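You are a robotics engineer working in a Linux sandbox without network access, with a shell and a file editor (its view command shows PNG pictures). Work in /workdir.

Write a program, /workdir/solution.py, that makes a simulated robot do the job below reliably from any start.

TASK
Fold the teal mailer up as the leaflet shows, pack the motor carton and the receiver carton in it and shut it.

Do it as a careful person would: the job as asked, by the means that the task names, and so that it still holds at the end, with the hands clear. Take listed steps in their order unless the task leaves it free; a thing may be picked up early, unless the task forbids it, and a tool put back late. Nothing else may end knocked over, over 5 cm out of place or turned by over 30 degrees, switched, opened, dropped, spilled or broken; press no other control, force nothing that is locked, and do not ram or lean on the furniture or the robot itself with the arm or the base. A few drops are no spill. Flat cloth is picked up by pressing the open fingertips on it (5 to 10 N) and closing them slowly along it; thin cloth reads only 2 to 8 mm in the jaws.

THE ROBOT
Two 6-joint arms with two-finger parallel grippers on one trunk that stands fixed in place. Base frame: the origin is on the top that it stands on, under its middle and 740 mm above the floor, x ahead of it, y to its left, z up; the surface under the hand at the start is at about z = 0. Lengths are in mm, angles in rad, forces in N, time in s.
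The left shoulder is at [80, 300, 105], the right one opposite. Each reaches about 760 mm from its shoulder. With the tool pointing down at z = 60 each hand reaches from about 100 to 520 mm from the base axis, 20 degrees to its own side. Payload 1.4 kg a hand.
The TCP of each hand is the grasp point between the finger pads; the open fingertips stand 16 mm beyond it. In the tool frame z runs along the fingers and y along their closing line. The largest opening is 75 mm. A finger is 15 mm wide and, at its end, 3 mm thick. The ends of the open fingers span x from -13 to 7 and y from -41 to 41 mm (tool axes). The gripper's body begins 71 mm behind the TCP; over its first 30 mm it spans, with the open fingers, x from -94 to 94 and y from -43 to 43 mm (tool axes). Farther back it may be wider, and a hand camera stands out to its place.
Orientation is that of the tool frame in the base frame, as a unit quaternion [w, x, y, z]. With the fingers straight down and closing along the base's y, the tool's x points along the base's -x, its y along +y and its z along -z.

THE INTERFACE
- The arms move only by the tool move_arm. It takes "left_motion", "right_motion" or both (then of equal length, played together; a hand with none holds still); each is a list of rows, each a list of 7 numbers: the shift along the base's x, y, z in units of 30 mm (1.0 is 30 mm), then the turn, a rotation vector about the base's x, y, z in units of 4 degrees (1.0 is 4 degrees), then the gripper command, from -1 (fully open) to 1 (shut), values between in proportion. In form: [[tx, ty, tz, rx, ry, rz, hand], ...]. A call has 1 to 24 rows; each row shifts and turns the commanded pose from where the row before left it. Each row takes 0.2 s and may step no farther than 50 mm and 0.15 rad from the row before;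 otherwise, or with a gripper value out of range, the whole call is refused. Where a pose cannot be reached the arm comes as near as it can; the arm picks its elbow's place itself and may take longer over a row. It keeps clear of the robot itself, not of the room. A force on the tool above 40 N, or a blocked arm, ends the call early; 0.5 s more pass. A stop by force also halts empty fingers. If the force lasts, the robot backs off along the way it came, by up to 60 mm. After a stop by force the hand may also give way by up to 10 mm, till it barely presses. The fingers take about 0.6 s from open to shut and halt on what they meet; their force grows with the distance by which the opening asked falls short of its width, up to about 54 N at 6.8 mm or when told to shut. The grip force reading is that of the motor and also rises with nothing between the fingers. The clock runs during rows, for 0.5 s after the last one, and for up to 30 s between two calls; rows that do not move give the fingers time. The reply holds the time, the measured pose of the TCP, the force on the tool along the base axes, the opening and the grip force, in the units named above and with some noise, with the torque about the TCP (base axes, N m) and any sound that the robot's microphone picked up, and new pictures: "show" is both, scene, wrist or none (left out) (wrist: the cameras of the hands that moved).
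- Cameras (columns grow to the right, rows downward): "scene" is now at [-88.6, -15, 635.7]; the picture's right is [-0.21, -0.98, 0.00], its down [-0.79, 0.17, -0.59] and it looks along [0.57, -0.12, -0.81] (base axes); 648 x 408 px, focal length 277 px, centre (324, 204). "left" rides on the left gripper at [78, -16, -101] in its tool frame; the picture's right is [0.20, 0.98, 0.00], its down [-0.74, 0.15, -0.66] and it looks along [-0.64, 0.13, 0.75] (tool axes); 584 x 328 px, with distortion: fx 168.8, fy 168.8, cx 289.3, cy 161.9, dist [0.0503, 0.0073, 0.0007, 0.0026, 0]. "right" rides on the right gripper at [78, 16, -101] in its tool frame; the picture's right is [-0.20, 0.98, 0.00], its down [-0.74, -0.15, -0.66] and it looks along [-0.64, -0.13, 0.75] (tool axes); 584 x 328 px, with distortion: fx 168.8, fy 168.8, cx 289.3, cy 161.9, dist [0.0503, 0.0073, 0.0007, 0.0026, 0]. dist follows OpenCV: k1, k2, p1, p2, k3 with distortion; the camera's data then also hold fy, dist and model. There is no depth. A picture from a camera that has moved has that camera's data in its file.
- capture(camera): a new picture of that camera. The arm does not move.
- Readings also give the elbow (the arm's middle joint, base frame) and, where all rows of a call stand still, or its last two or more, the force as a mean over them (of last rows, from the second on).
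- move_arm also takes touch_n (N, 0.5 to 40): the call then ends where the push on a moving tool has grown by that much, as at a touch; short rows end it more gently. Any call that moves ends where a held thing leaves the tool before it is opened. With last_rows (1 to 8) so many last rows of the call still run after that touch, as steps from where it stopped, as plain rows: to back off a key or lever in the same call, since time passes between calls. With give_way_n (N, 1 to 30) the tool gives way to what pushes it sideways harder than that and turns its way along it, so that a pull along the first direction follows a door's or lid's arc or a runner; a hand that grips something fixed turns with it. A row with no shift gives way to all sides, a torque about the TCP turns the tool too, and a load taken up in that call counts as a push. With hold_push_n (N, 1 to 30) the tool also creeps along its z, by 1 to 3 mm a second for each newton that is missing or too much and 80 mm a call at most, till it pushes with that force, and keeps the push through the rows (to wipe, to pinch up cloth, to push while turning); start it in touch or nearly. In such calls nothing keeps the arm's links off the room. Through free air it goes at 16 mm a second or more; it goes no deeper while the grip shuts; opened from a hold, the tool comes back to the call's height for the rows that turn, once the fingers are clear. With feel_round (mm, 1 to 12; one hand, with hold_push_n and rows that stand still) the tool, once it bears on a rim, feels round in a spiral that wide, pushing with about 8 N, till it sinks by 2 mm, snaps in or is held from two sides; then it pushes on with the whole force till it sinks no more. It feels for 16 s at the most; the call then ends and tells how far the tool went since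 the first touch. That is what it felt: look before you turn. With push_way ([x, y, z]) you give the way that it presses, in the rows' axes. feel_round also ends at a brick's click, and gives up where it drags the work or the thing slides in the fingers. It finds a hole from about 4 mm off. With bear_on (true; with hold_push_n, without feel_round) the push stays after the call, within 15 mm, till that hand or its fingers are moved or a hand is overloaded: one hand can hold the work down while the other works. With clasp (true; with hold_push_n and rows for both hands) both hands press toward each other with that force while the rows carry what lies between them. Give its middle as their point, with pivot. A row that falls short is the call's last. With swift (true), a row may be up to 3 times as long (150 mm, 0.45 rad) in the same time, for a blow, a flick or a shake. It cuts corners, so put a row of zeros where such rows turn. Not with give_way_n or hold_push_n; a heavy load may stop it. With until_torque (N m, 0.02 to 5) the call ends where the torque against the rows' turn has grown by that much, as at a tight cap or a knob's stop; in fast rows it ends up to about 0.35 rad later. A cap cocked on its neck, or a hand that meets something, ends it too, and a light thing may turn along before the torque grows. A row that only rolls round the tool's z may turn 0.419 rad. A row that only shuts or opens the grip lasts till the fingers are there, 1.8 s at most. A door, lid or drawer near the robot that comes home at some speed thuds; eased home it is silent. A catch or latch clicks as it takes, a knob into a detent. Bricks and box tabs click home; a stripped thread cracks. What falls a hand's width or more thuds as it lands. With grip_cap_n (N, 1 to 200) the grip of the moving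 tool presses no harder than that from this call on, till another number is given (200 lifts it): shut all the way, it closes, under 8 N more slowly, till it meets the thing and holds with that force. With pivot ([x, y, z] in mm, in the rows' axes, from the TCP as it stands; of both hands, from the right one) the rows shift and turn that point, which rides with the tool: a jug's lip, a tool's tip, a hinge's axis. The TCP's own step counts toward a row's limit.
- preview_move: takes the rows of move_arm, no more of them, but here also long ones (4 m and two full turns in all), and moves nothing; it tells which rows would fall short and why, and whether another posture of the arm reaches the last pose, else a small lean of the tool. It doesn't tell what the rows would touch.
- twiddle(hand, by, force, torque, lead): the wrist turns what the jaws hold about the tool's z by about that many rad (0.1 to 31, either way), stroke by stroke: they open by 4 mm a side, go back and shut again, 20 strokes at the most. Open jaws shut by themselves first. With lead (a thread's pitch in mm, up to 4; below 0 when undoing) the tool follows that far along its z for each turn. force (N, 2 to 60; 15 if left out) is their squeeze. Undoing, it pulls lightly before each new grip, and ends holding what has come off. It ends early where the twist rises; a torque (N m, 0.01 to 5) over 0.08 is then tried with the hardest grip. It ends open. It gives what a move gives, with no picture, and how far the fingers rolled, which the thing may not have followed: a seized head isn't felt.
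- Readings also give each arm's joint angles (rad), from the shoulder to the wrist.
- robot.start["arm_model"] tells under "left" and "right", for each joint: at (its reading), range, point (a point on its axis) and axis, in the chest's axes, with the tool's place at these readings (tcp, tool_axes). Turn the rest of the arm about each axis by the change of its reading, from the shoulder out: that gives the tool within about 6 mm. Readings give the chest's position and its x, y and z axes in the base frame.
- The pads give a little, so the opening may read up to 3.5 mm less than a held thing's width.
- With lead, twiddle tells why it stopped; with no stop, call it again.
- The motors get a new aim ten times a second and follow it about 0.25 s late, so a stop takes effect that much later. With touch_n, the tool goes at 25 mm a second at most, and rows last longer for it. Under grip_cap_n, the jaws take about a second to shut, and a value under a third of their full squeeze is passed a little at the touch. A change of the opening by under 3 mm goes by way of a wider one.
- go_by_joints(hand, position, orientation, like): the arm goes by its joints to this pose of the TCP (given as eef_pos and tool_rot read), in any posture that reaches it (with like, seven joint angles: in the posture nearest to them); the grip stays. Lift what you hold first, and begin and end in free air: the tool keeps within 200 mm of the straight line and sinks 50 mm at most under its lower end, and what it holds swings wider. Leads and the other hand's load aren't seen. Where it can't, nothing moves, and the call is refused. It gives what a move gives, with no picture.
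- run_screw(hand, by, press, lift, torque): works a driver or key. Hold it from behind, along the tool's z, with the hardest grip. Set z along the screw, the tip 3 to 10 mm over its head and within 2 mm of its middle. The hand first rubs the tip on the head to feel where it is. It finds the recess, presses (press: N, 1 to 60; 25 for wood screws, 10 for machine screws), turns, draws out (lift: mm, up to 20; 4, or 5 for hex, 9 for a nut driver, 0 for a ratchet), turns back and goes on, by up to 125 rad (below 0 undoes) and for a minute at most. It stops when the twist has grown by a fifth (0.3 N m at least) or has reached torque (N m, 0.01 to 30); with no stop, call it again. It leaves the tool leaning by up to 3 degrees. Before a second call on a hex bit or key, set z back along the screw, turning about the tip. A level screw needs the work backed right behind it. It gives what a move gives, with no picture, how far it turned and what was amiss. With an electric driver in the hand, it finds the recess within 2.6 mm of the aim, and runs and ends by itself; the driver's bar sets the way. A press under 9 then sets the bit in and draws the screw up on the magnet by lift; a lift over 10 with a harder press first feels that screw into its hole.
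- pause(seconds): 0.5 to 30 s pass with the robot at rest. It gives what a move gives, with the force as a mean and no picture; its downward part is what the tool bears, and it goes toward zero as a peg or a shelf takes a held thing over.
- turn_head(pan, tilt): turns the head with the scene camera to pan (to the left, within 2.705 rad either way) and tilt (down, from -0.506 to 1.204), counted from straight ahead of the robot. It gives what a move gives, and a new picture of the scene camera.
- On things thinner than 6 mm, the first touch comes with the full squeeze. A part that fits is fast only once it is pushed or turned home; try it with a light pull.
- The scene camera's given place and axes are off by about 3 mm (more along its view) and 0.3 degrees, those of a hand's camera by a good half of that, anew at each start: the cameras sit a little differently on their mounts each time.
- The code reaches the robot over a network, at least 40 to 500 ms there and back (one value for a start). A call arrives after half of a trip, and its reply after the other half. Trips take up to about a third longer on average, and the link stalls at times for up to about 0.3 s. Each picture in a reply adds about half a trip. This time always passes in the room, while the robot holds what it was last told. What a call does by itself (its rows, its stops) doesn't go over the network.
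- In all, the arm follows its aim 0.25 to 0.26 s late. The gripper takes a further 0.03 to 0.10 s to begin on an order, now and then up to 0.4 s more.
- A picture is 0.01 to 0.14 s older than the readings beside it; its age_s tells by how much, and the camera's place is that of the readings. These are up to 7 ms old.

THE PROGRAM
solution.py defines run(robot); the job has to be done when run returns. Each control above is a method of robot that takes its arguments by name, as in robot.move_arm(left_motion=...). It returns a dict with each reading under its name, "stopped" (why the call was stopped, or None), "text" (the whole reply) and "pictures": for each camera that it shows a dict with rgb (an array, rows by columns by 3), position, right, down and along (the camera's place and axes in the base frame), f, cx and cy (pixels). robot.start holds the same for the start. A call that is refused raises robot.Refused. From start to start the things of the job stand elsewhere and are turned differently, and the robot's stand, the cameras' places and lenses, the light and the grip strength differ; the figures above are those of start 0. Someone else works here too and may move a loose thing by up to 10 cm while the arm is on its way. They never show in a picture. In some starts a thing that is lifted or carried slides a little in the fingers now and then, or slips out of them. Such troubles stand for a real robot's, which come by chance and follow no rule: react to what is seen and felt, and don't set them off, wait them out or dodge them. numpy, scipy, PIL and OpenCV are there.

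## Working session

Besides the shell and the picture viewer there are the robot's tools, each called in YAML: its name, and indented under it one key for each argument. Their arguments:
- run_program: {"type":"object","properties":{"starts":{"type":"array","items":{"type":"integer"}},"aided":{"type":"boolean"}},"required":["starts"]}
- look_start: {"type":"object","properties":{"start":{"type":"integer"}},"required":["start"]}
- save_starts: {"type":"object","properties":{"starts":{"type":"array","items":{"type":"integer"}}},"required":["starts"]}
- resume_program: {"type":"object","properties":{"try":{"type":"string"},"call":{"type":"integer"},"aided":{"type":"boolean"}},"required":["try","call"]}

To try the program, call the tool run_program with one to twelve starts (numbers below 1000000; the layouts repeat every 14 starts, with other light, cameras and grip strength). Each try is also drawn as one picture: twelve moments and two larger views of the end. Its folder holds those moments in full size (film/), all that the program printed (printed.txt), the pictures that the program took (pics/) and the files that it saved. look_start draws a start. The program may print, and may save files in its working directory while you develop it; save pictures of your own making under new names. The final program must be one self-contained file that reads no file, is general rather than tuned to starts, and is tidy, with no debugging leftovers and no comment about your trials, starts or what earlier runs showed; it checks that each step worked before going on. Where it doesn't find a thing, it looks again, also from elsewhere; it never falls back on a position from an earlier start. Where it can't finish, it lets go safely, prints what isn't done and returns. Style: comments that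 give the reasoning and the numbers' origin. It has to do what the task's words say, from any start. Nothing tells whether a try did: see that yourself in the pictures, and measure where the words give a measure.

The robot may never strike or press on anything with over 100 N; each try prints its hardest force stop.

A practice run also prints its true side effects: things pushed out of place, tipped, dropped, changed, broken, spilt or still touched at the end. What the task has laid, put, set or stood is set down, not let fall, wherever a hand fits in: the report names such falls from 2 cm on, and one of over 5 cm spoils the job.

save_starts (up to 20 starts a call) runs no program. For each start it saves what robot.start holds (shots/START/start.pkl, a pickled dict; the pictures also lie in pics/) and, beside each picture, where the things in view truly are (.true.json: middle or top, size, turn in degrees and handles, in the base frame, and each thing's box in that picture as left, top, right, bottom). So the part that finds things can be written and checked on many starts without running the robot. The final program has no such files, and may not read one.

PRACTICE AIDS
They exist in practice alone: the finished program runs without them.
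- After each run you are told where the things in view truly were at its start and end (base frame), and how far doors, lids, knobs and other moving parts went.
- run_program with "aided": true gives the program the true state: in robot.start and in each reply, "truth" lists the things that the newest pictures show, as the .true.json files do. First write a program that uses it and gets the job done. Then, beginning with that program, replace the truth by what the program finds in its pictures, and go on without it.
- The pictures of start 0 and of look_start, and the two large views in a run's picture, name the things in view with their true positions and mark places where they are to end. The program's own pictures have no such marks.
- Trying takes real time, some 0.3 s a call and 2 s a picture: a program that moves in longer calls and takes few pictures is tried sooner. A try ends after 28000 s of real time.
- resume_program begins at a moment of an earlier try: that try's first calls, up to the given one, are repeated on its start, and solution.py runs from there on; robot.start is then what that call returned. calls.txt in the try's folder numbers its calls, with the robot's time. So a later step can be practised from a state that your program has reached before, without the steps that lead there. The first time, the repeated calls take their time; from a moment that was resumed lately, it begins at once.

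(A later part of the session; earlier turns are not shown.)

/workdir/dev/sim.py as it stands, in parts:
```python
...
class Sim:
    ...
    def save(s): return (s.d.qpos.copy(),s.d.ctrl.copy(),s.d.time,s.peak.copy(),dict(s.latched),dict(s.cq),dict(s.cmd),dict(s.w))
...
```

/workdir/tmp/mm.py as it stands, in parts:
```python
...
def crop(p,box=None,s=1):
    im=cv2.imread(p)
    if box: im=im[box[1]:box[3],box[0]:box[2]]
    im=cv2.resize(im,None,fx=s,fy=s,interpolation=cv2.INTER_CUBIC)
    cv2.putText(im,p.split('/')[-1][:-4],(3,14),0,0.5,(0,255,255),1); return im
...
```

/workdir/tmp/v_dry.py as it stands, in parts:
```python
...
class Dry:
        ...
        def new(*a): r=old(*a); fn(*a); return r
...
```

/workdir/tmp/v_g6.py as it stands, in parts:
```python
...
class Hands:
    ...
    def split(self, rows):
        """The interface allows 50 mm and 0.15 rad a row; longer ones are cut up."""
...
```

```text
truly, at the start (base frame, mm): teal mailer middle [183.0, -43.0, 2.0], turned 79.0 degrees; motor carton middle [268.0, -310.0, 10.0], turned -176.0 degrees; teal mailer inside top [179.0, -42.0, 3.0], turned 79.0 degrees; receiver carton middle [253.0, 306.0, 9.0], turned 109.0 degrees; teal mailer left front ear middle [241.0, -157.0, 2.0], turned to -0.0 degrees (shut 90.0, open 0.0); teal mailer right inner wall middle [217.0, 135.0, 2.0], turned to -0.0 degrees (shut 90.0, open 0.0); teal mailer left inner wall middle [149.0, -221.0, 2.0], turned to -0.0 degrees (shut 90.0, open 0.0); teal mailer right wall top middle [211.0, 102.0, 2.0], turned to -0.0 degrees (shut 90.0, open 0.0); teal mailer left wall top middle [155.0, -188.0, 2.0], turned to -0.0 degrees (shut 90.0, open 0.0); teal mailer front wall middle [261.0, -58.0, 2.0], turned to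 0.0 degrees (shut 90.0, open 0.0); teal mailer left outer wall middle [162.0, -155.0, 2.0], turned to -0.0 degrees (shut 90.0, open 0.0); teal mailer right front ear middle [279.0, 42.0, 2.0], turned to -0.0 degrees (shut 90.0, open 0.0); teal mailer right outer wall middle [205.0, 69.0, 2.0], turned to -0.0 degrees (shut 90.0, open 0.0); new propeller middle [242.0, -585.0, 17.0], turned 90.0 degrees; propeller block middle [242.0, -585.0, 9.0], turned 90.0 degrees; teal mailer right back ear middle [126.0, 71.0, 2.0], turned to 0.0 degrees (shut 90.0, open 0.0)
truly, at the end (base frame, mm): teal mailer right wall top middle [236.0, -98.0, 63.0], turned to 82.5 degrees (shut 90.0, open 0.0); teal mailer left wall top middle [263.0, 60.0, 63.0], turned to 82.5 degrees (shut 90.0, open 0.0); teal mailer right outer wall middle [235.0, -101.0, 32.0], turned to 89.6 degrees (shut 90.0, open 0.0); teal mailer left outer wall middle [264.0, 63.0, 32.0], turned to 89.6 degrees (shut 90.0, open 0.0); teal mailer right inner wall middle [236.0, -94.0, 34.0], turned to 96.8 degrees (shut 90.0, open 0.0); teal mailer left inner wall middle [262.0, 56.0, 34.0], turned to 96.8 degrees (shut 90.0, open 0.0); teal mailer front wall middle [201.0, -11.0, 32.0], turned to 89.2 degrees (shut 90.0, open 0.0); teal mailer tuck flap middle [204.0, -11.0, 31.0], turned to 87.8 degrees (shut 90.0, open 0.0); teal mailer lid middle [250.0, -19.0, 60.0], turned to 91.8 degrees (shut 90.0, open 0.0); new propeller middle [242.0, -585.0, 17.0], turned 90.0 degrees; propeller block middle [242.0, -585.0, 9.0], turned 90.0 degrees; scrap tray middle [102.0, -570.0, 11.0], turned 90.0 degrees; mailer leaflet middle [-183.0, -57.0, 133.0], turned 96.0 degrees
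truly, parts that move: teal mailer left front ear turns from 90 (shut) to 0 (open) degrees: -0 at the start, -19.9 to 165.9 on the way, 89.4 at the end; teal mailer right inner wall turns from 90 (shut) to 0 (open) degrees: -0 at the start, -0 to 101 on the way, 96.8 at the end; teal mailer left inner wall turns from 90 (shut) to 0 (open) degrees: -0 at the start, -0 to 109.1 on the way, 96.8 at the end; teal mailer right wall top turns from 90 (shut) to 0 (open) degrees: -0 at the start, -0 to 98.6 on the way, 82.5 at the end; teal mailer left wall top turns from 90 (shut) to 0 (open) degrees: -0 at the start, -0 to 98.9 on the way, 82.5 at the end; teal mailer front wall turns from 90 (shut) to 0 (open) degrees: 0 at the start, 0 to 144.1 on the way, 89.2 at the end; teal mailer left outer wall turns from 90 (shut) to 0 (open) degrees: -0 at the start, -0.1 to 90.4 on the way, 89.6 at the end; teal mailer right front ear turns from 90 (shut) to 0 (open) degrees: -0 at the start, -19.9 to 165.7 on the way, 89.4 at the end
The mailer is folded, packed and shut.

start 4010: the program ran to its end; ended at 682 s after 358 calls; force stops 0; side effects: none; picture: runs/092_start4010/film.png
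truly, at the start (base frame, mm): teal mailer middle [261.0, -83.0, 2.0], turned 99.0 degrees; motor carton middle [277.0, -357.0, 10.0], turned -53.0 degrees; teal mailer inside top [257.0, -84.0, 3.0], turned 99.0 degrees; receiver carton middle [250.0, 218.0, 9.0], turned -4.0 degrees; teal mailer left inner wall middle [288.0, -262.0, 2.0], turned to -0.0 degrees (shut 90.0, open 0.0); teal mailer left front ear middle [353.0, -171.0, 2.0], turned to -0.0 degrees (shut 90.0, open 0.0); teal mailer left wall top middle [283.0, -229.0, 2.0], turned to -0.0 degrees (shut 90.0, open 0.0); teal mailer left outer wall middle [278.0, -196.0, 2.0], turned to -0.0 degrees (shut 90.0, open 0.0); teal mailer left back ear middle [199.0, -195.0, 2.0], turned to 0.0 degrees (shut 90.0, open 0.0); teal mailer front wall middle [339.0, -71.0, 2.0], turned to 0.0 degrees (shut 90.0, open 0.0); teal mailer right inner wall middle [233.0, 96.0, 2.0], turned to -0.0 degrees (shut 90.0, open 0.0); teal mailer right front ear middle [322.0, 29.0, 2.0], turned to -0.0 degrees (shut 90.0, open 0.0); teal mailer right wall top middle [238.0, 63.0, 2.0], turned to -0.0 degrees (shut 90.0, open 0.0); teal mailer left lid wing middle [120.0, -200.0, 2.0], turned to 0.0 degrees (shut 90.0, open 0.0); teal mailer back wall middle [182.0, -95.0, 2.0], turned to -0.0 degrees (shut 90.0, open 0.0); teal mailer right outer wall middle [243.0, 30.0, 2.0], turned to -0.0 degrees (shut 90.0, open 0.0)
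truly, at the end (base frame, mm): teal mailer left wall top middle [263.0, 65.0, 63.0], turned to 85.8 degrees (shut 90.0, open 0.0); teal mailer right wall top middle [237.0, -93.0, 63.0], turned to 87.0 degrees (shut 90.0, open 0.0); teal mailer left outer wall middle [264.0, 68.0, 32.0], turned to 89.6 degrees (shut 90.0, open 0.0); teal mailer left inner wall middle [262.0, 61.0, 33.0], turned to 93.5 degrees (shut 90.0, open 0.0); teal mailer right outer wall middle [236.0, -97.0, 32.0], turned to 89.5 degrees (shut 90.0, open 0.0); teal mailer right inner wall middle [237.0, -90.0, 33.0], turned to 92.3 degrees (shut 90.0, open 0.0); teal mailer front wall middle [201.0, -6.0, 32.0], turned to 89.2 degrees (shut 90.0, open 0.0); teal mailer lid middle [250.0, -14.0, 60.0], turned to 91.8 degrees (shut 90.0, open 0.0); teal mailer tuck flap middle [204.0, -7.0, 31.0], turned to 87.8 degrees (shut 90.0, open 0.0); scrap tray middle [152.0, -620.0, 11.0], turned 90.0 degrees; new propeller middle [292.0, -635.0, 17.0], turned 90.0 degrees; propeller block middle [292.0, -635.0, 9.0], turned 90.0 degrees; mailer leaflet middle [-171.0, -65.0, 133.0], turned 86.0 degrees
truly, parts that move: teal mailer left inner wall turns from 90 (shut) to 0 (open) degrees: -0 at the start, -0 to 108.6 on the way, 93.5 at the end; teal mailer left front ear turns from 90 (shut) to 0 (open) degrees: -0 at the start, -19.3 to 160.4 on the way, 89.4 at the end; teal mailer left wall top turns from 90 (shut) to 0 (open) degrees: -0 at the start, -0 to 98.8 on the way, 85.8 at the end; teal mailer left outer wall turns from 90 (shut) to 0 (open) degrees: -0 at the start, -0.1 to 90.4 on the way, 89.6 at the end; teal mailer left back ear turns from 90 (shut) to 0 (open) degrees: 0 at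 the start, -35.5 to 171.9 on the way, 89.4 at the end; teal mailer front wall turns from 90 (shut) to 0 (open) degrees: 0 at the start, 0 to 143.8 on the way, 89.2 at the end; teal mailer right inner wall turns from 90 (shut) to 0 (open) degrees: -0 at the start, -0 to 109.3 on the way, 92.3 at the end; teal mailer right front ear turns from 90 (shut) to 0 (open) degrees: -0 at the start, -19.3 to 161.2 on the way, 89.4 at the end
The mailer is folded, packed and shut.

start 4011: the program ran to its end; ended at 746 s after 370 calls; force stops 0; side effects: none; picture: runs/092_start4011/film.png
truly, at the start (base frame, mm): teal mailer middle [168.0, -59.0, 2.0], turned 61.0 degrees; motor carton middle [264.0, -241.0, 10.0], turned -136.0 degrees; teal mailer inside top [164.0, -58.0, 3.0], turned 61.0 degrees; receiver carton middle [101.0, 179.0, 9.0], turned 1.0 degrees; teal mailer right inner wall middle [255.0, 99.0, 2.0], turned to -0.0 degrees (shut 90.0, open 0.0); teal mailer left front ear middle [187.0, -186.0, 2.0], turned to -0.0 degrees (shut 90.0, open 0.0); teal mailer front wall middle [237.0, -98.0, 2.0], turned to 0.0 degrees (shut 90.0, open 0.0); teal mailer right wall top middle [239.0, 70.0, 2.0], turned to -0.0 degrees (shut 90.0, open 0.0); teal mailer right outer wall middle [223.0, 40.0, 2.0], turned to -0.0 degrees (shut 90.0, open 0.0); teal mailer right front ear middle [285.0, -8.0, 2.0], turned to -0.0 degrees (shut 90.0, open 0.0); teal mailer left outer wall middle [113.0, -159.0, 2.0], turned to -0.0 degrees (shut 90.0, open 0.0); teal mailer left wall top middle [96.0, -189.0, 2.0], turned to -0.0 degrees (shut 90.0, open 0.0); new propeller middle [242.0, -585.0, 17.0], turned 90.0 degrees; teal mailer left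 inner wall middle [80.0, -218.0, 2.0], turned to -0.0 degrees (shut 90.0, open 0.0); propeller block middle [242.0, -585.0, 9.0], turned 90.0 degrees; teal mailer right back ear middle [148.0, 67.0, 2.0], turned to 0.0 degrees (shut 90.0, open 0.0)
truly, at the end (base frame, mm): teal mailer left wall top middle [261.0, 62.0, 63.0], turned to 85.0 degrees (shut 90.0, open 0.0); teal mailer right wall top middle [233.0, -96.0, 63.0], turned to 82.2 degrees (shut 90.0, open 0.0); teal mailer left outer wall middle [262.0, 65.0, 32.0], turned to 89.6 degrees (shut 90.0, open 0.0); teal mailer left inner wall middle [260.0, 58.0, 33.0], turned to 94.3 degrees (shut 90.0, open 0.0); teal mailer right outer wall middle [232.0, -100.0, 32.0], turned to 89.6 degrees (shut 90.0, open 0.0); teal mailer right inner wall middle [234.0, -93.0, 34.0], turned to 97.1 degrees (shut 90.0, open 0.0); teal mailer front wall middle [198.0, -9.0, 32.0], turned to 89.2 degrees (shut 90.0, open 0.0); teal mailer tuck flap middle [201.0, -9.0, 31.0], turned to 87.7 degrees (shut 90.0, open 0.0); teal mailer lid middle [247.0, -17.0, 60.0], turned to 91.8 degrees (shut 90.0, open 0.0); new propeller middle [242.0, -585.0, 17.0], turned 90.0 degrees; propeller block middle [242.0, -585.0, 9.0], turned 90.0 degrees; scrap tray middle [102.0, -570.0, 11.0], turned 90.0 degrees; mailer leaflet middle [-180.0, 29.0, 133.0], turned 88.0 degrees
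truly, parts that move: teal mailer right inner wall turns from 90 (shut) to 0 (open) degrees: -0 at the start, -0 to 100.3 on the way, 97.1 at the end; teal mailer left front ear turns from 90 (shut) to 0 (open) degrees: -0 at the start, -22.8 to 165.2 on the way, 89.4 at the end; teal mailer front wall turns from 90 (shut) to 0 (open) degrees: 0 at the start, 0 to 145.3 on the way, 89.2 at the end; teal mailer right wall top turns from 90 (shut) to 0 (open) degrees: -0 at the start, -0 to 98.6 on the way, 82.2 at the end; teal mailer right outer wall turns from 90 (shut) to 0 (open) degrees: -0 at the start, -0 to 90.4 on the way, 89.6 at the end; teal mailer right front ear turns from 90 (shut) to 0 (open) degrees: -0 at the start, -22.8 to 164.5 on the way, 89.4 at the end; teal mailer left outer wall turns from 90 (shut) to 0 (open) degrees: -0 at the start, -0.1 to 90.4 on the way, 89.6 at the end; teal mailer left wall top turns from 90 (shut) to 0 (open) degrees: -0 at the start, -0 to 99.2 on the way, 85 at the end
The mailer is folded, packed and shut.
```

```bash
cd /workdir; mkdir -p src_092; cp src/*.py src_092/; cp solution.py solution_092.py.bak; for s in $(seq 4000 4011); do echo "== $s"; cat runs/092_start$s/printed.txt | cut -c1-220; done; ls runs/092_start4000 runs/092_start4000/film; ls runs/092_start4000/pics | wc -l; ls runs/092_start4000/pics | tail -30
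```

```text
== 4000
The mailer is folded, packed and shut.
== 4001
The mailer is folded, packed and shut.
== 4002
The mailer is folded, packed and shut.
== 4003
The mailer is folded, packed and shut.
== 4004
folding the left side: stopped in row 6 (left hand): the force on the tool passed its limit at 40 N (the readings are from after the stop); the commanded pose is now the measured one
The mailer is folded, packed and shut.
== 4005
The mailer is folded, packed and shut.
== 4006
The mailer is folded, packed and shut.
== 4007
The mailer is folded, packed and shut.
== 4008
The mailer is folded, packed and shut.
== 4009
The mailer is folded, packed and shut.
== 4010
The mailer is folded, packed and shut.
== 4011
The mailer is folded, packed and shut.
runs/092_start4000:
calls.txt
film
film.png
pics
printed.txt
solution.py

runs/092_start4000/film:
00_0s.png
01_82s.png
02_181s.png
03_287s.png
04_419s.png
05_536s.png
06_617s.png
07_661s.png
08_701s.png
09_741s.png
10_803s.png
11_885s.png
252
357_scene.json
357_scene.png
358_left.json
358_left.png
361_scene.json
361_scene.png
362_left.json
362_left.png
363_right.json
363_right.png
368_scene.json
368_scene.png
369_right.json
369_right.png
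375_scene.json
375_scene.png
376_right.json
376_right.png
385_scene.json
385_scene.png
386_left.json
386_left.png
387_right.json
387_right.png
401_scene.json
401_scene.png
402_left.json
402_left.png
403_right.json
403_right.png
```

View /workdir/runs/092_start4004/film.png

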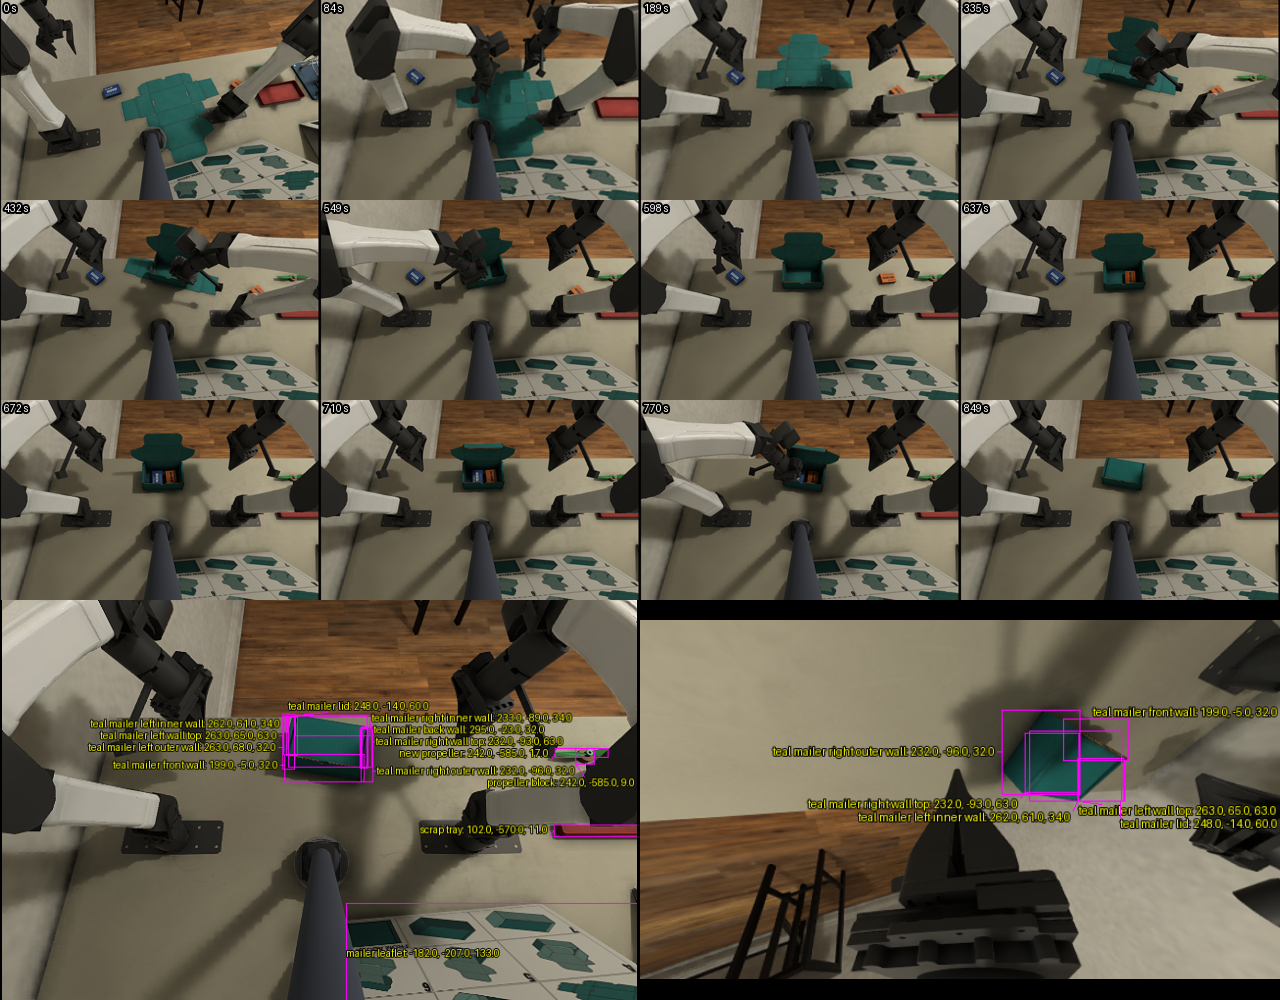

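```bash
cd /workdir; cat > dev/mont092.py <<'E'
from PIL import Image, ImageDraw
import glob
W,H=210,200
im=Image.new('RGB',(W*8,H*6))
for i,s in enumerate(range(4000,4012)):
    fs=sorted(glob.glob(f'runs/092_start{s}/film/*.png'))
    for j,k in enumerate((8,9,10,11)):
        a=Image.open(fs[k]).convert('RGB')
        sx=a.width/648
        c=a.crop([int(v*sx) for v in (255,60,395,215)]).resize((W,H),Image.LANCZOS)
        ImageDraw.Draw(c).text((3,3),f"{s} {fs[k].split('_')[-1][:-4]}",fill='yellow')
        im.paste(c,(((i%2)*4+j)*W,(i//2)*H))
im.save('mont092.png')
E
python3 dev/mont092.py
```

```text
(no output)
```

View /workdir/mont092.png

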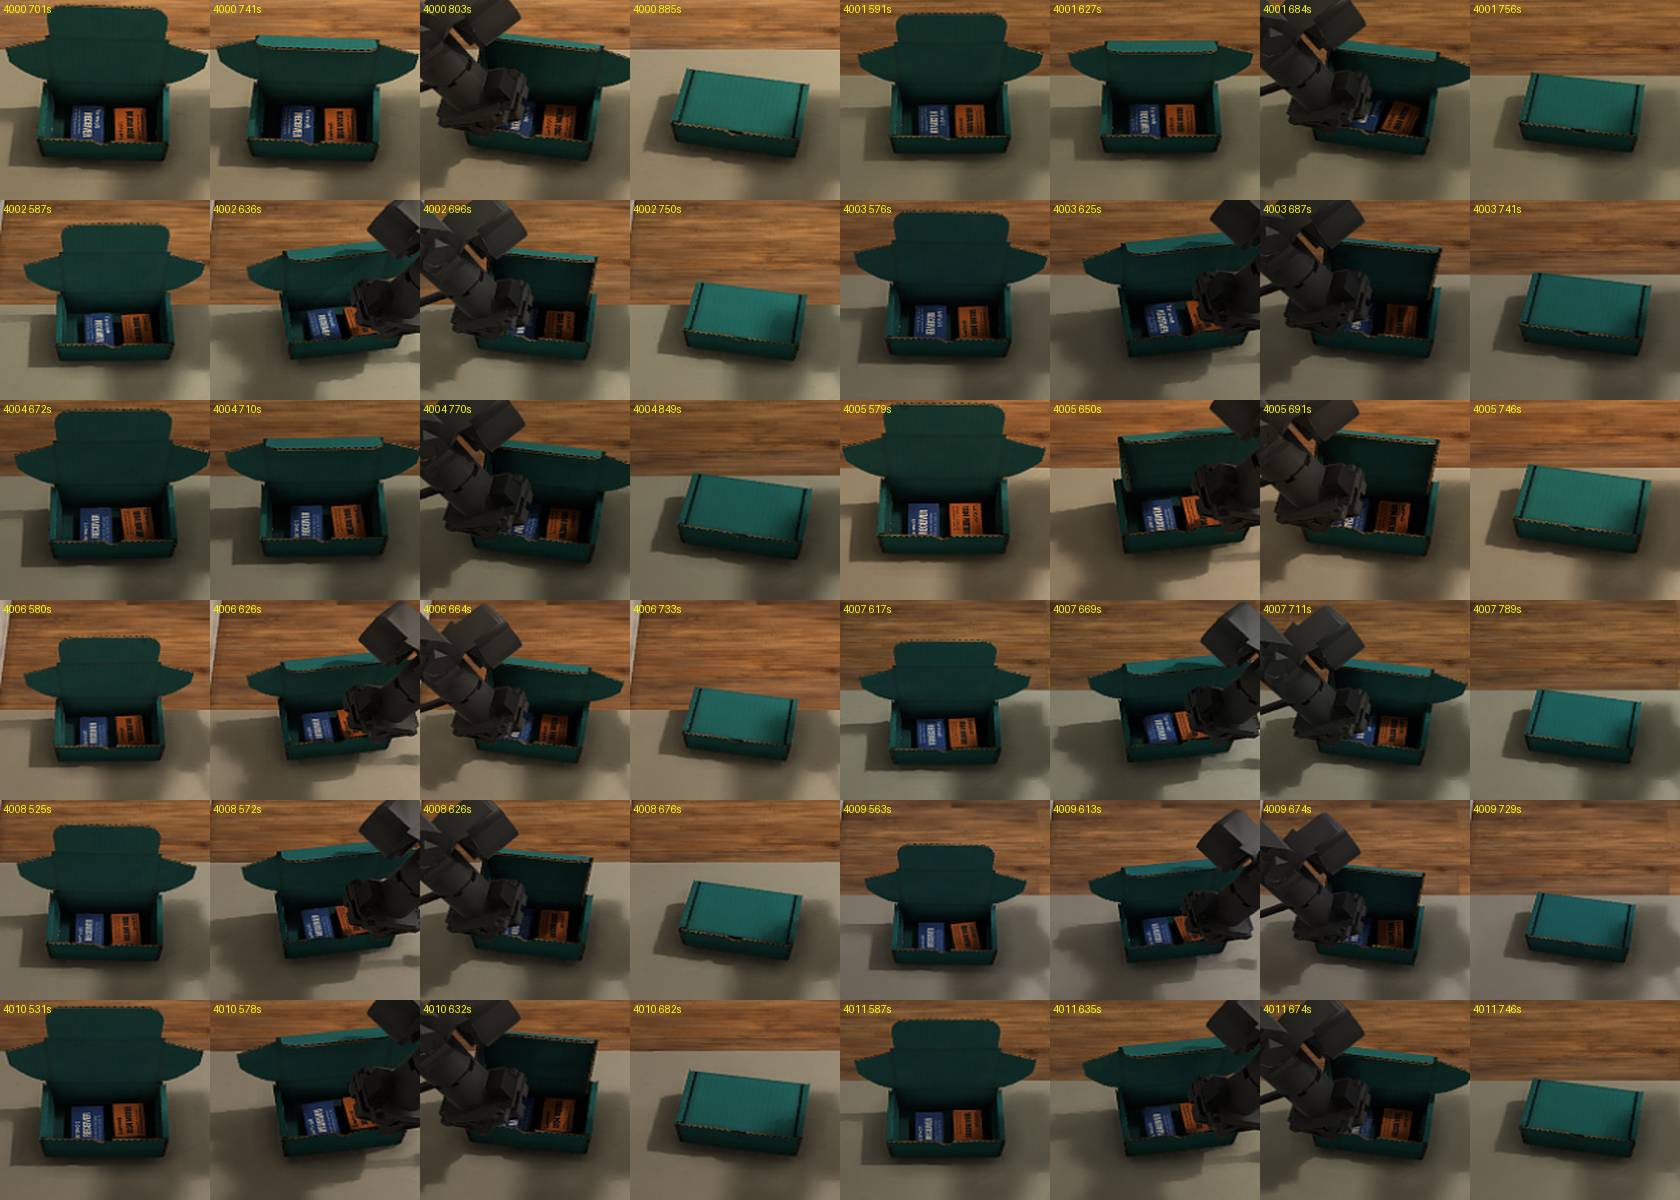

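```bash
cd /workdir; head -5 runs/092_start4000/calls.txt | cut -c1-250; for s in $(seq 4000 4011); do echo "== $s $(cmp solution.py runs/092_start$s/solution.py && echo same)"; grep -i -E "thud|slip|left the|leaves|refus|limit|blocked|fell|drop" runs/092_start$s/calls.txt | cut -c1-200 | head -5; done; sed -n 1,420p solution.py
```

```text
1 4.1 s move_arm
2 5.7 s turn_head
3 6.4 s capture
4 9.6 s move_arm
5 12.6 s move_arm
== 4000 same
== 4001 same
== 4002 same
== 4003 same
== 4004 same
== 4005 same
== 4006 same
== 4007 same
== 4008 same
== 4009 same
== 4010 same
== 4011 same
"""Folds the teal mailer as its leaflet shows, packs both cartons in it and shuts it.

The order is the leaflet's: front and back walls, ears, outer walls, inner walls into their slots;
then the cartons; then tuck flap, wings and lid. Three things shape the program:

- The joints are soft and their readings are off by degrees, while the card is 3 mm thick. So the
  arms are first calibrated on pictures of the flat blank, and every command allows for the give.
- A crease springs back and the mailer weighs next to nothing. So each panel is bent far past its
  final angle while a second finger or the other hand takes the reaction.
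- A model of the blank with all its creases is fitted to the pictures after every step. A step
  counts as done only when the pictures (or the click of the tabs) say so; otherwise it is repeated.

Lengths are in mm, forces in N and angles in degrees, except where rad is stated. Sizes of things
are measured in rectified pictures, and the creases' moments by the force that bends them. Hand
postures are chosen with the arm model, for the most room to the joints' limits and the robot.
"""
import contextlib
import copy
import re

import cv2
import numpy as np
from scipy.ndimage import map_coordinates
from scipy.spatial.distance import cdist
from scipy.spatial.transform import Rotation

HANDS = ("left", "right")
OTHER = {"left": "right", "right": "left"}
SIGN = {"left": 1, "right": -1}
UP = np.array([0.0, 0.0, 1.0])


class GiveUp(Exception):
    """A step could not be completed."""


class Setback(GiveUp):
    """One attempt at a step went wrong."""


# --------------------------------------------------------------------------- geometry

def unit(v):
    v = np.asarray(v, float)
    return v / np.linalg.norm(v)


def turn(v):
    """Rotation matrix of a rotation vector (rad)."""
    x, y, z = v
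    a = np.sqrt(x * x + y * y + z * z)
    K = np.array([[0, -z, y], [z, 0, -x], [-y, x, 0]], float)
    if a < 1e-9:
        return np.eye(3) + K
    return np.eye(3) + np.sin(a) / a * K + (1 - np.cos(a)) / a ** 2 * K @ K


def turn_deg(axis, angle):
    return turn(np.asarray(axis, float) * np.radians(angle))


def turn_between(A, B):
    """Rotation vector that takes the axes A to the axes B."""
    return Rotation.from_matrix(B @ A.T).as_rotvec()


def shift_between(a, b):
    """Shift and turn from one pose (place, axes) to another."""
    return np.r_[b[0] - a[0], turn_between(a[1], b[1])]


def orthonormal(M):
    U, _, V = np.linalg.svd(M)
    return U @ V


def sind(a):
    return np.sin(np.radians(a))


def cosd(a):
    return np.cos(np.radians(a))


def wrap(a):
    return (a + 180) % 360 - 180


def attitude(cam, roll=0, pitch=0):
    """Tool axes for a hand that points down.

    cam is the bearing of the hand's camera side (the tool's x, the straight side of the fingers).
    pitch leans the hand's top toward that side; roll then leans it toward the bearing cam - 90.
    The closing line stays in the upright plane square to cam.
    """
    down = np.diag([1.0, -1.0, -1.0])
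    return turn_deg(UP, cam) @ turn_deg([1, 0, 0], roll) @ turn_deg([0, 1, 0], pitch) @ down


class Way:
    """A way point: the place midway between the fingertips, the tool's axes, the opening, and the
    force that the tips are to press with. What is None stays as it was."""

    def __init__(self, tip=None, R=None, width=None, force=None):
        self.tip = None if tip is None else np.asarray(tip, float)
        self.R = R
        self.width = width
        self.force = None if force is None else np.asarray(force, float)

    def after(self, last):
        pick = lambda a, b: b if a is None else a
        return Way(pick(self.tip, last.tip), pick(self.R, last.R),
                   pick(self.width, last.width), pick(self.force, last.force))


# --------------------------------------------------------------------------- arms

TIP = 16.0                      # fingertips beyond the TCP
OPEN = 75.0
JOINTS = [0, 1, 3, 4, 5, 6]     # the third of the seven readings is a dummy
# Joint stiffness (N m/rad) and the lag that friction causes (rad), both from the difference
# between commanded and measured joint angles under known loads and in free motion.
STIFFNESS = np.array([80.0, 80.0, 80.0, 10.0, 10.0, 10.0])
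FRICTION_LAG = np.radians([0.25, 0.6, 0.65, 0.65, 0.5, 0.3])


class Arm:
    """One arm's kinematics, in terms of its joint readings."""

    def __init__(self, model, chest):
        self.at = np.array(model["at"])[JOINTS]
        self.limits = np.array(model["range"])[JOINTS]
        self.points = np.array(model["point"])[JOINTS] + chest
        self.axes = np.array([unit(a) for a in np.array(model["axis"])[JOINTS]])
        self.tcp = np.array(model["tcp"]) + chest
        self.R = orthonormal(np.array(model["tool_axes"]).T)
        self.usual = self.solve(np.array([280, 220 * np.sign(self.points[0, 1]), 50]), attitude(180), self.at)[0]
        self.usual_place = self.pose(self.usual)[0]

    def corrected(self, errors):
        """The arm as it truly is. The errors are six joint offsets (degrees), how far the TCP is off
        in a usual posture (mm), and the tilt of the whole arm about x and y (degrees)."""
        arm, tilt = copy.copy(self), turn(np.radians([*errors[9:], 0]))
        arm.at = self.at - np.radians(errors[:6])
        shift = self.usual_place + errors[6:9] - tilt @ arm.pose(self.usual)[0]
        arm.points, arm.tcp = self.points @ tilt.T + shift, tilt @ self.tcp + shift
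        arm.axes, arm.R = self.axes @ tilt.T, tilt @ self.R
        return arm

    def chain(self, q):
        """TCP, tool axes, and each joint's point and axis at the joint angles q."""
        R, t = np.eye(3), np.zeros(3)
        points, axes = np.empty((6, 3)), np.empty((6, 3))
        for i in range(6):
            points[i], axes[i] = R @ self.points[i] + t, R @ self.axes[i]
            R = R @ turn(self.axes[i] * (q[i] - self.at[i]))
            t = points[i] - R @ self.points[i]
        return R @ self.tcp + t, R @ self.R, points, axes

    def pose(self, q):
        return self.chain(q)[:2]

    def solve(self, p, R, q, margin=None):
        """Joint angles for a TCP pose, starting from q, and the error left (mm; 150 mm a rad).
        With a margin the readings stay that far within their limits; where a limit is in the way,
        the fingertips keep their place and the tool leans instead."""
        q = np.array(q, float)
        low, high = (-np.inf, np.inf) if margin is None else self.limits.T + [[margin], [-margin]]
        for _ in range(50):
            now, R_now, points, axes = self.chain(q)
            tip = now + TIP * R_now[:, 2]
            error = np.r_[p + TIP * R[:, 2] - tip, 150 * turn_between(R_now, R)]
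            J = np.vstack([np.cross(axes, tip - points).T, 150 * axes.T])
            step = np.linalg.solve(J.T @ J + 25 * np.eye(6), J.T @ error)
            blocked = ((q <= low) & (step < 0)) | ((q >= high) & (step > 0))
            if blocked.any():
                weight = np.array([1, 1, 1, 0.15, 0.15, 0.15])
                J = J * weight[:, None] * ~blocked
                step = np.linalg.solve(J.T @ J + 25 * np.eye(6), J.T @ (error * weight))
            if np.abs(step).max() < 5e-5:
                break
            q = np.clip(q + step * min(1, 0.4 / np.abs(step).max()), low, high)
        return q, np.linalg.norm(error)

    def levers(self, q):
        """Joint torque (N m) for each newton at the fingertips: 6 x 3."""
        p, R, points, axes = self.chain(q)
        return np.cross(axes, p + TIP * R[:, 2] - points) / 1000


class Hands:
    """Moves the fingertips along way points in true coordinates.

    The joints are soft, so each row's command is the wanted posture plus what friction and the
    wanted contact force will take away from it.
    """

    def __init__(self, robot):
        self.robot = robot
        self.reading = dict(robot.start)
        chest = np.array(self.reading["chest position"])
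        self.model = {h: Arm(robot.start["arm_model"][h], chest) for h in HANDS}   # as the controller has it
        self.arm = dict(self.model)                                                # as calibrated
        self.command = {h: self.read_pose(h) for h in HANDS}
        self.adrift = set()                                 # hands whose command is known only roughly
        self.clicks = 0
        self.heading = {h: np.zeros(6) for h in HANDS}      # each joint's last direction, -1 to 1
        self.goal = {h: Way(self.tip(h), self.pose(h)[1], OPEN, np.zeros(3)) for h in HANDS}

    def correct(self, h, errors):
        """Takes on a calibration; the hand stays where it is."""
        self.arm[h] = self.model[h].corrected(errors)
        self.goal[h] = Way(self.tip(h), self.pose(h)[1], self.goal[h].width, np.zeros(3))

    def joints(self, h):
        return np.array(self.reading[h + "_joint angles"])[JOINTS]

    def read_pose(self, h):
        w, x, y, z = self.reading[h + "_tool_rot"]
        return np.array(self.reading[h + "_eef_pos"]), Rotation.from_quat([x, y, z, w]).as_matrix()

    def fine_joints(self, h):
        """The pose reading has more digits than the joint readings."""
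        return self.model[h].solve(*self.read_pose(h), self.joints(h))[0]

    def pose(self, h):
        return self.arm[h].pose(self.fine_joints(h))

    def tip(self, h):
        p, R = self.pose(h)
        return p + TIP * R[:, 2]

    def width(self, h):
        return self.reading[h + "_width"]

    def take(self, reply):
        """Keeps a reply's readings and counts the clicks that it reports."""
        self.reading.update(reply)
        self.clicks += len(re.findall(r"heard:.*click", reply["text"]))
        return reply

    def arc_to(self, h, way, wide):
        """Way points that swing round the arm's first axis to `way`, at least so wide in the
        middle. The hand turns the way round that its last joint allows."""
        foot = self.arm[h].points[0] * [1, 1, 0]

        def polar(way):
            x, y, z = way.tip - foot
            bearing = np.degrees(np.arctan2(y, x))
            R = turn_deg(UP, -bearing) @ way.R
            lean = unit(np.cross(R[:, 2], UP) + [1e-9, 0, 0]) * np.arccos(np.clip(-R[2, 2], -1, 1))
            back = -turn(-lean) @ R[:, 0]
            return np.array([bearing, np.hypot(x, y), z, np.degrees(np.arctan2(back[1], back[0])), *lean])

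        first, last, ways = polar(self.goal[h]), polar(way), []
        for k in np.linspace(0, 1, 9)[1:-1]:
            bearing, radius, z, twist, *lean = first + k * (last - first)
            radius += max(0, wide - radius) * min(1, 1.5 * np.sin(np.pi * k))
            about = turn_deg(UP, bearing)
            ways.append(Way(foot + about @ [radius, 0, z], about @ turn(lean) @ attitude(180 + twist), way.width))
        return ways + [way]

    def line_to(self, h, way):
        """Way points on the straight line to `way`."""
        last = self.goal[h]
        return [Way(last.tip + k * (way.tip - last.tip), turn(k * turn_between(last.R, way.R)) @ last.R, way.width)
                for k in np.linspace(0, 1, 9)[1:]]

    def plan(self, h, ways, step):
        """Cuts the way into rows of at most `step` mm, 0.115 rad and 4 N. Each row is (commanded
        pose, goal, joint headings)."""
        arm, last, heading = self.arm[h], self.goal[h], self.heading[h]
        q = arm.solve(last.tip - TIP * last.R[:, 2], last.R, self.joints(h), 0.02)[0]
        rows = []
        for way in ways:
            way = way.after(last)
            spin = turn_between(last.R, way.R)
            count = int(np.ceil(max(1e-6, np.linalg.norm(way.tip - last.tip) / step,
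                                    np.linalg.norm(spin) / min(0.115, 0.012 * step),
                                    np.linalg.norm(way.force - last.force) / 4)))
            for k in np.arange(1, count + 1) / count:
                goal = Way(last.tip + k * (way.tip - last.tip), turn(k * spin) @ last.R, way.width,
                           last.force + k * (way.force - last.force))
                before = q
                q = arm.solve(goal.tip - TIP * goal.R[:, 2], goal.R, q, 0.02)[0]
                heading = np.clip(heading + (q - before) / np.radians(0.05), -1, 1)
                aim = q + heading * FRICTION_LAG + arm.levers(q) @ goal.force / STIFFNESS
                aim = np.clip(aim, arm.limits[:, 0] + 0.003, arm.limits[:, 1] - 0.003)
                rows.append((self.model[h].pose(aim), goal, heading))
            last = way
        return rows

    def go(self, moves, step=35, rest=0, **options):
        """moves maps each hand to a way point or a list of them; step is mm a row (0.2 s)."""
        plans = {h: self.plan(h, w if isinstance(w, list) else [w], step) for h, w in moves.items()}
        rows = [{h: plan[min(i, len(plan) - 1)] for h, plan in plans.items()}
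                for i in range(max(map(len, plans.values())) + rest)]
        idle = {h: (self.command[h], self.goal[h], self.heading[h]) for h in HANDS if h not in moves}
        while rows:
            # A stop takes the pressure off a hand that only holds; it is put back with the next rows.
            restored = {h: row for h, row in idle.items() if self.command[h] is not row[0]}
            rows = self.split([{**restored, **row} for row in rows])
            rows = rows[self.send(rows[:24], options):]

    def split(self, rows):
        """The interface allows 50 mm and 0.15 rad a row; longer ones are cut up."""
        short, last = [], dict(self.command)
        for row in rows:
            steps = {h: shift_between(last[h], row[h][0]) for h in row}
            parts = int(np.ceil(max(max(np.linalg.norm(s[:3]) / 49, np.linalg.norm(s[3:]) / 0.147, 1e-6)
                                    for s in steps.values())))
            for k in np.arange(1, parts + 1) / parts:
                short.append({h: ((last[h][0] + k * s[:3], turn(k * s[3:]) @ last[h][1]), *row[h][1:])
                              for h, s in steps.items()})
            last.update({h: row[h][0] for h in row})
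        return short

    def anchor(self, h):
        """After a stop the command is known only to some millimetres, and since rows are relative
        that error would stay. A move by joints, made in free air, sets it anew."""
        (place, R), like = self.command[h], list(self.reading[h + "_joint angles"])
        x, y, z, w = map(float, Rotation.from_matrix(R).as_quat())
        with contextlib.suppress(self.robot.Refused):
            self.take(self.robot.go_by_joints(hand=h, position=list(map(float, place)), orientation=[w, x, y, z], like=like))
        self.adrift.discard(h)

    def send(self, rows, options):
        """Plays the rows in one call and tells how many of them ran."""
        motion = {}
        for h in rows[0]:
            poses = [self.command[h]] + [row[h][0] for row in rows]
            steps = [shift_between(a, b) for a, b in zip(poses, poses[1:])]
            motion[h + "_motion"] = [[*map(float, s[:3] / 30), *map(float, np.degrees(s[3:]) / 4),
                                      float(1 - 2 * row[h][1].width / OPEN)] for s, row in zip(steps, rows)]
        reply = self.take(self.robot.move_arm(**motion, **options))
        stopped = re.search(r"stopped in row (\d+)", reply["text"])
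        done = int(stopped.group(1)) if stopped else len(rows)
        for h in rows[0]:
            self.command[h], self.goal[h], self.heading[h] = rows[done - 1][h]
        if stopped or any("out of reach" in key for key in reply):
            # A stop sets the commanded poses of both hands to the measured ones.
            self.command, self.adrift = {h: self.read_pose(h) for h in HANDS}, set(HANDS)
            # Card between open fingers counts as held, and losing touch with it as a slip, so the
            # rows go on. Whether a carton is still there is told by the opening.
            if "left the tool" in reply["text"]:
                return done - 1
            for h in HANDS:
                self.heading[h] = np.zeros(6)
                self.goal[h] = Way(self.tip(h), self.pose(h)[1], self.goal[h].width, np.zeros(3))
            raise Setback(reply["stopped"] or "a pose was out of reach")
        return done


class Frame:
    """The mailer's frame as one hand sees it: origin under the middle of the base, u toward the
    lid, v toward that hand's own side, z up. Both hands can so share one description of a move."""

    def __init__(self, place, hand):
        self.origin = np.array([place[0], place[1], 0.0])
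        self.yaw, self.sign = place[2], SIGN[hand]
        self.axes = turn_deg(UP, self.yaw) @ np.diag([1.0, self.sign, 1.0])

    def point(self, p):
        return self.origin + self.axes @ np.asarray(p, float)

    def local(self, p):
        return self.axes.T @ (p - self.origin)

    def way(self, p, pose, width, force=(0, 0, 0), finger=None):
        """pose is (cam, roll, pitch) or the tool's axes. With finger, p is the tip of the finger
        that lies toward that direction."""
        R = attitude(*pose) if len(np.shape(pose)) == 1 else pose
        R = self.axes @ R @ np.diag([1.0, self.sign, 1.0])
        tip = self.point(p)
        if finger is not None:
            tip = tip - np.sign(R[:, 1] @ self.axes @ finger) * width / 2 * R[:, 1]
        return Way(tip, R, width, self.axes @ np.asarray(force, float))


# --------------------------------------------------------------------------- the things

# The blank as measured in rectified pictures, in the mailer's frame (u toward the lid, v to the
# side). Each panel: the panel it hangs on, a point of the crease, its axis, and the outline.
CARD = 3.0
PANELS = {
    "base": (None, (0, 0), None, [(49, 83), (-49, 83)]),
    "front": ("base", (-49, 0), (0, 1, 0), [(-49, 80), (-109.5, 80), (-109.5, 10.5), (-102, 7.4), (-99, 1)]),
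    "back": ("base", (49, 0), (0, -1, 0), [(110, 80), (49, 80)]),
    "lid": ("back", (110, 0), (0, -1, 0), [(203.5, 72.5), (110, 72.5)]),
    "tuck": ("lid", (203.5, 0), (0, -1, 0),
             [(259, 42), (257.5, 51), (253.5, 58.5), (247, 64), (238, 67), (203.5, 67.3)]),
}
EAR = [(52, 79.7), (107.3, 79.7), (106.5, 100.5), (91.5, 124.3), (57, 124.3), (52.5, 120)]
SIDE_PANELS = {
    "front ear": ("front", (0, 79.7), (1, 0, 0), [(-u, v) for u, v in EAR[::-1]]),
    "back ear": ("back", (0, 79.7), (1, 0, 0), EAR),
    "outer": ("base", (0, 83.3), (1, 0, 0), [(-49.8, 83), (49.8, 83), (49.8, 144.3), (-49.8, 144.3)]),
    "top": ("outer", (0, 144.3), (1, 0, 0), [(-45.8, 144.3), (45.8, 144.3), (45.8, 151), (-45.8, 151)]),
    "inner": ("top", (0, 151), (1, 0, 0), [(-45.8, 151), (45.8, 151), (42.8, 209.8), (-42.8, 209.8)]),
    "wing": ("lid", (0, 71.4), (1, 0, 0),
             [(113, 71.4), (197.5, 71.4), (179, 124), (154.3, 124), (146.6, 119.8), (132.6, 108.5),
              (125.3, 100.5), (118.6, 90.5), (115, 80.8)]),
}
CREASES = {name: (np.array([*point, CARD / 2]), np.array(axis))
           for name, (_, point, axis, _) in {**PANELS, **SIDE_PANELS}.items() if axis}


def fold(p, **angles):
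    """Where a point of the flat blank gets to when its creases turn, the nearest crease first."""
    for name, angle in angles.items():
        point, axis = CREASES[name.replace("_", " ")]
        p = point + turn_deg(axis, angle) @ (p - point)
    return p


def spin(**angles):
    """How a panel is turned by those creases."""
    R = np.eye(3)
    for name, angle in angles.items():
        R = turn_deg(CREASES[name.replace("_", " ")][1], angle) @ R
```

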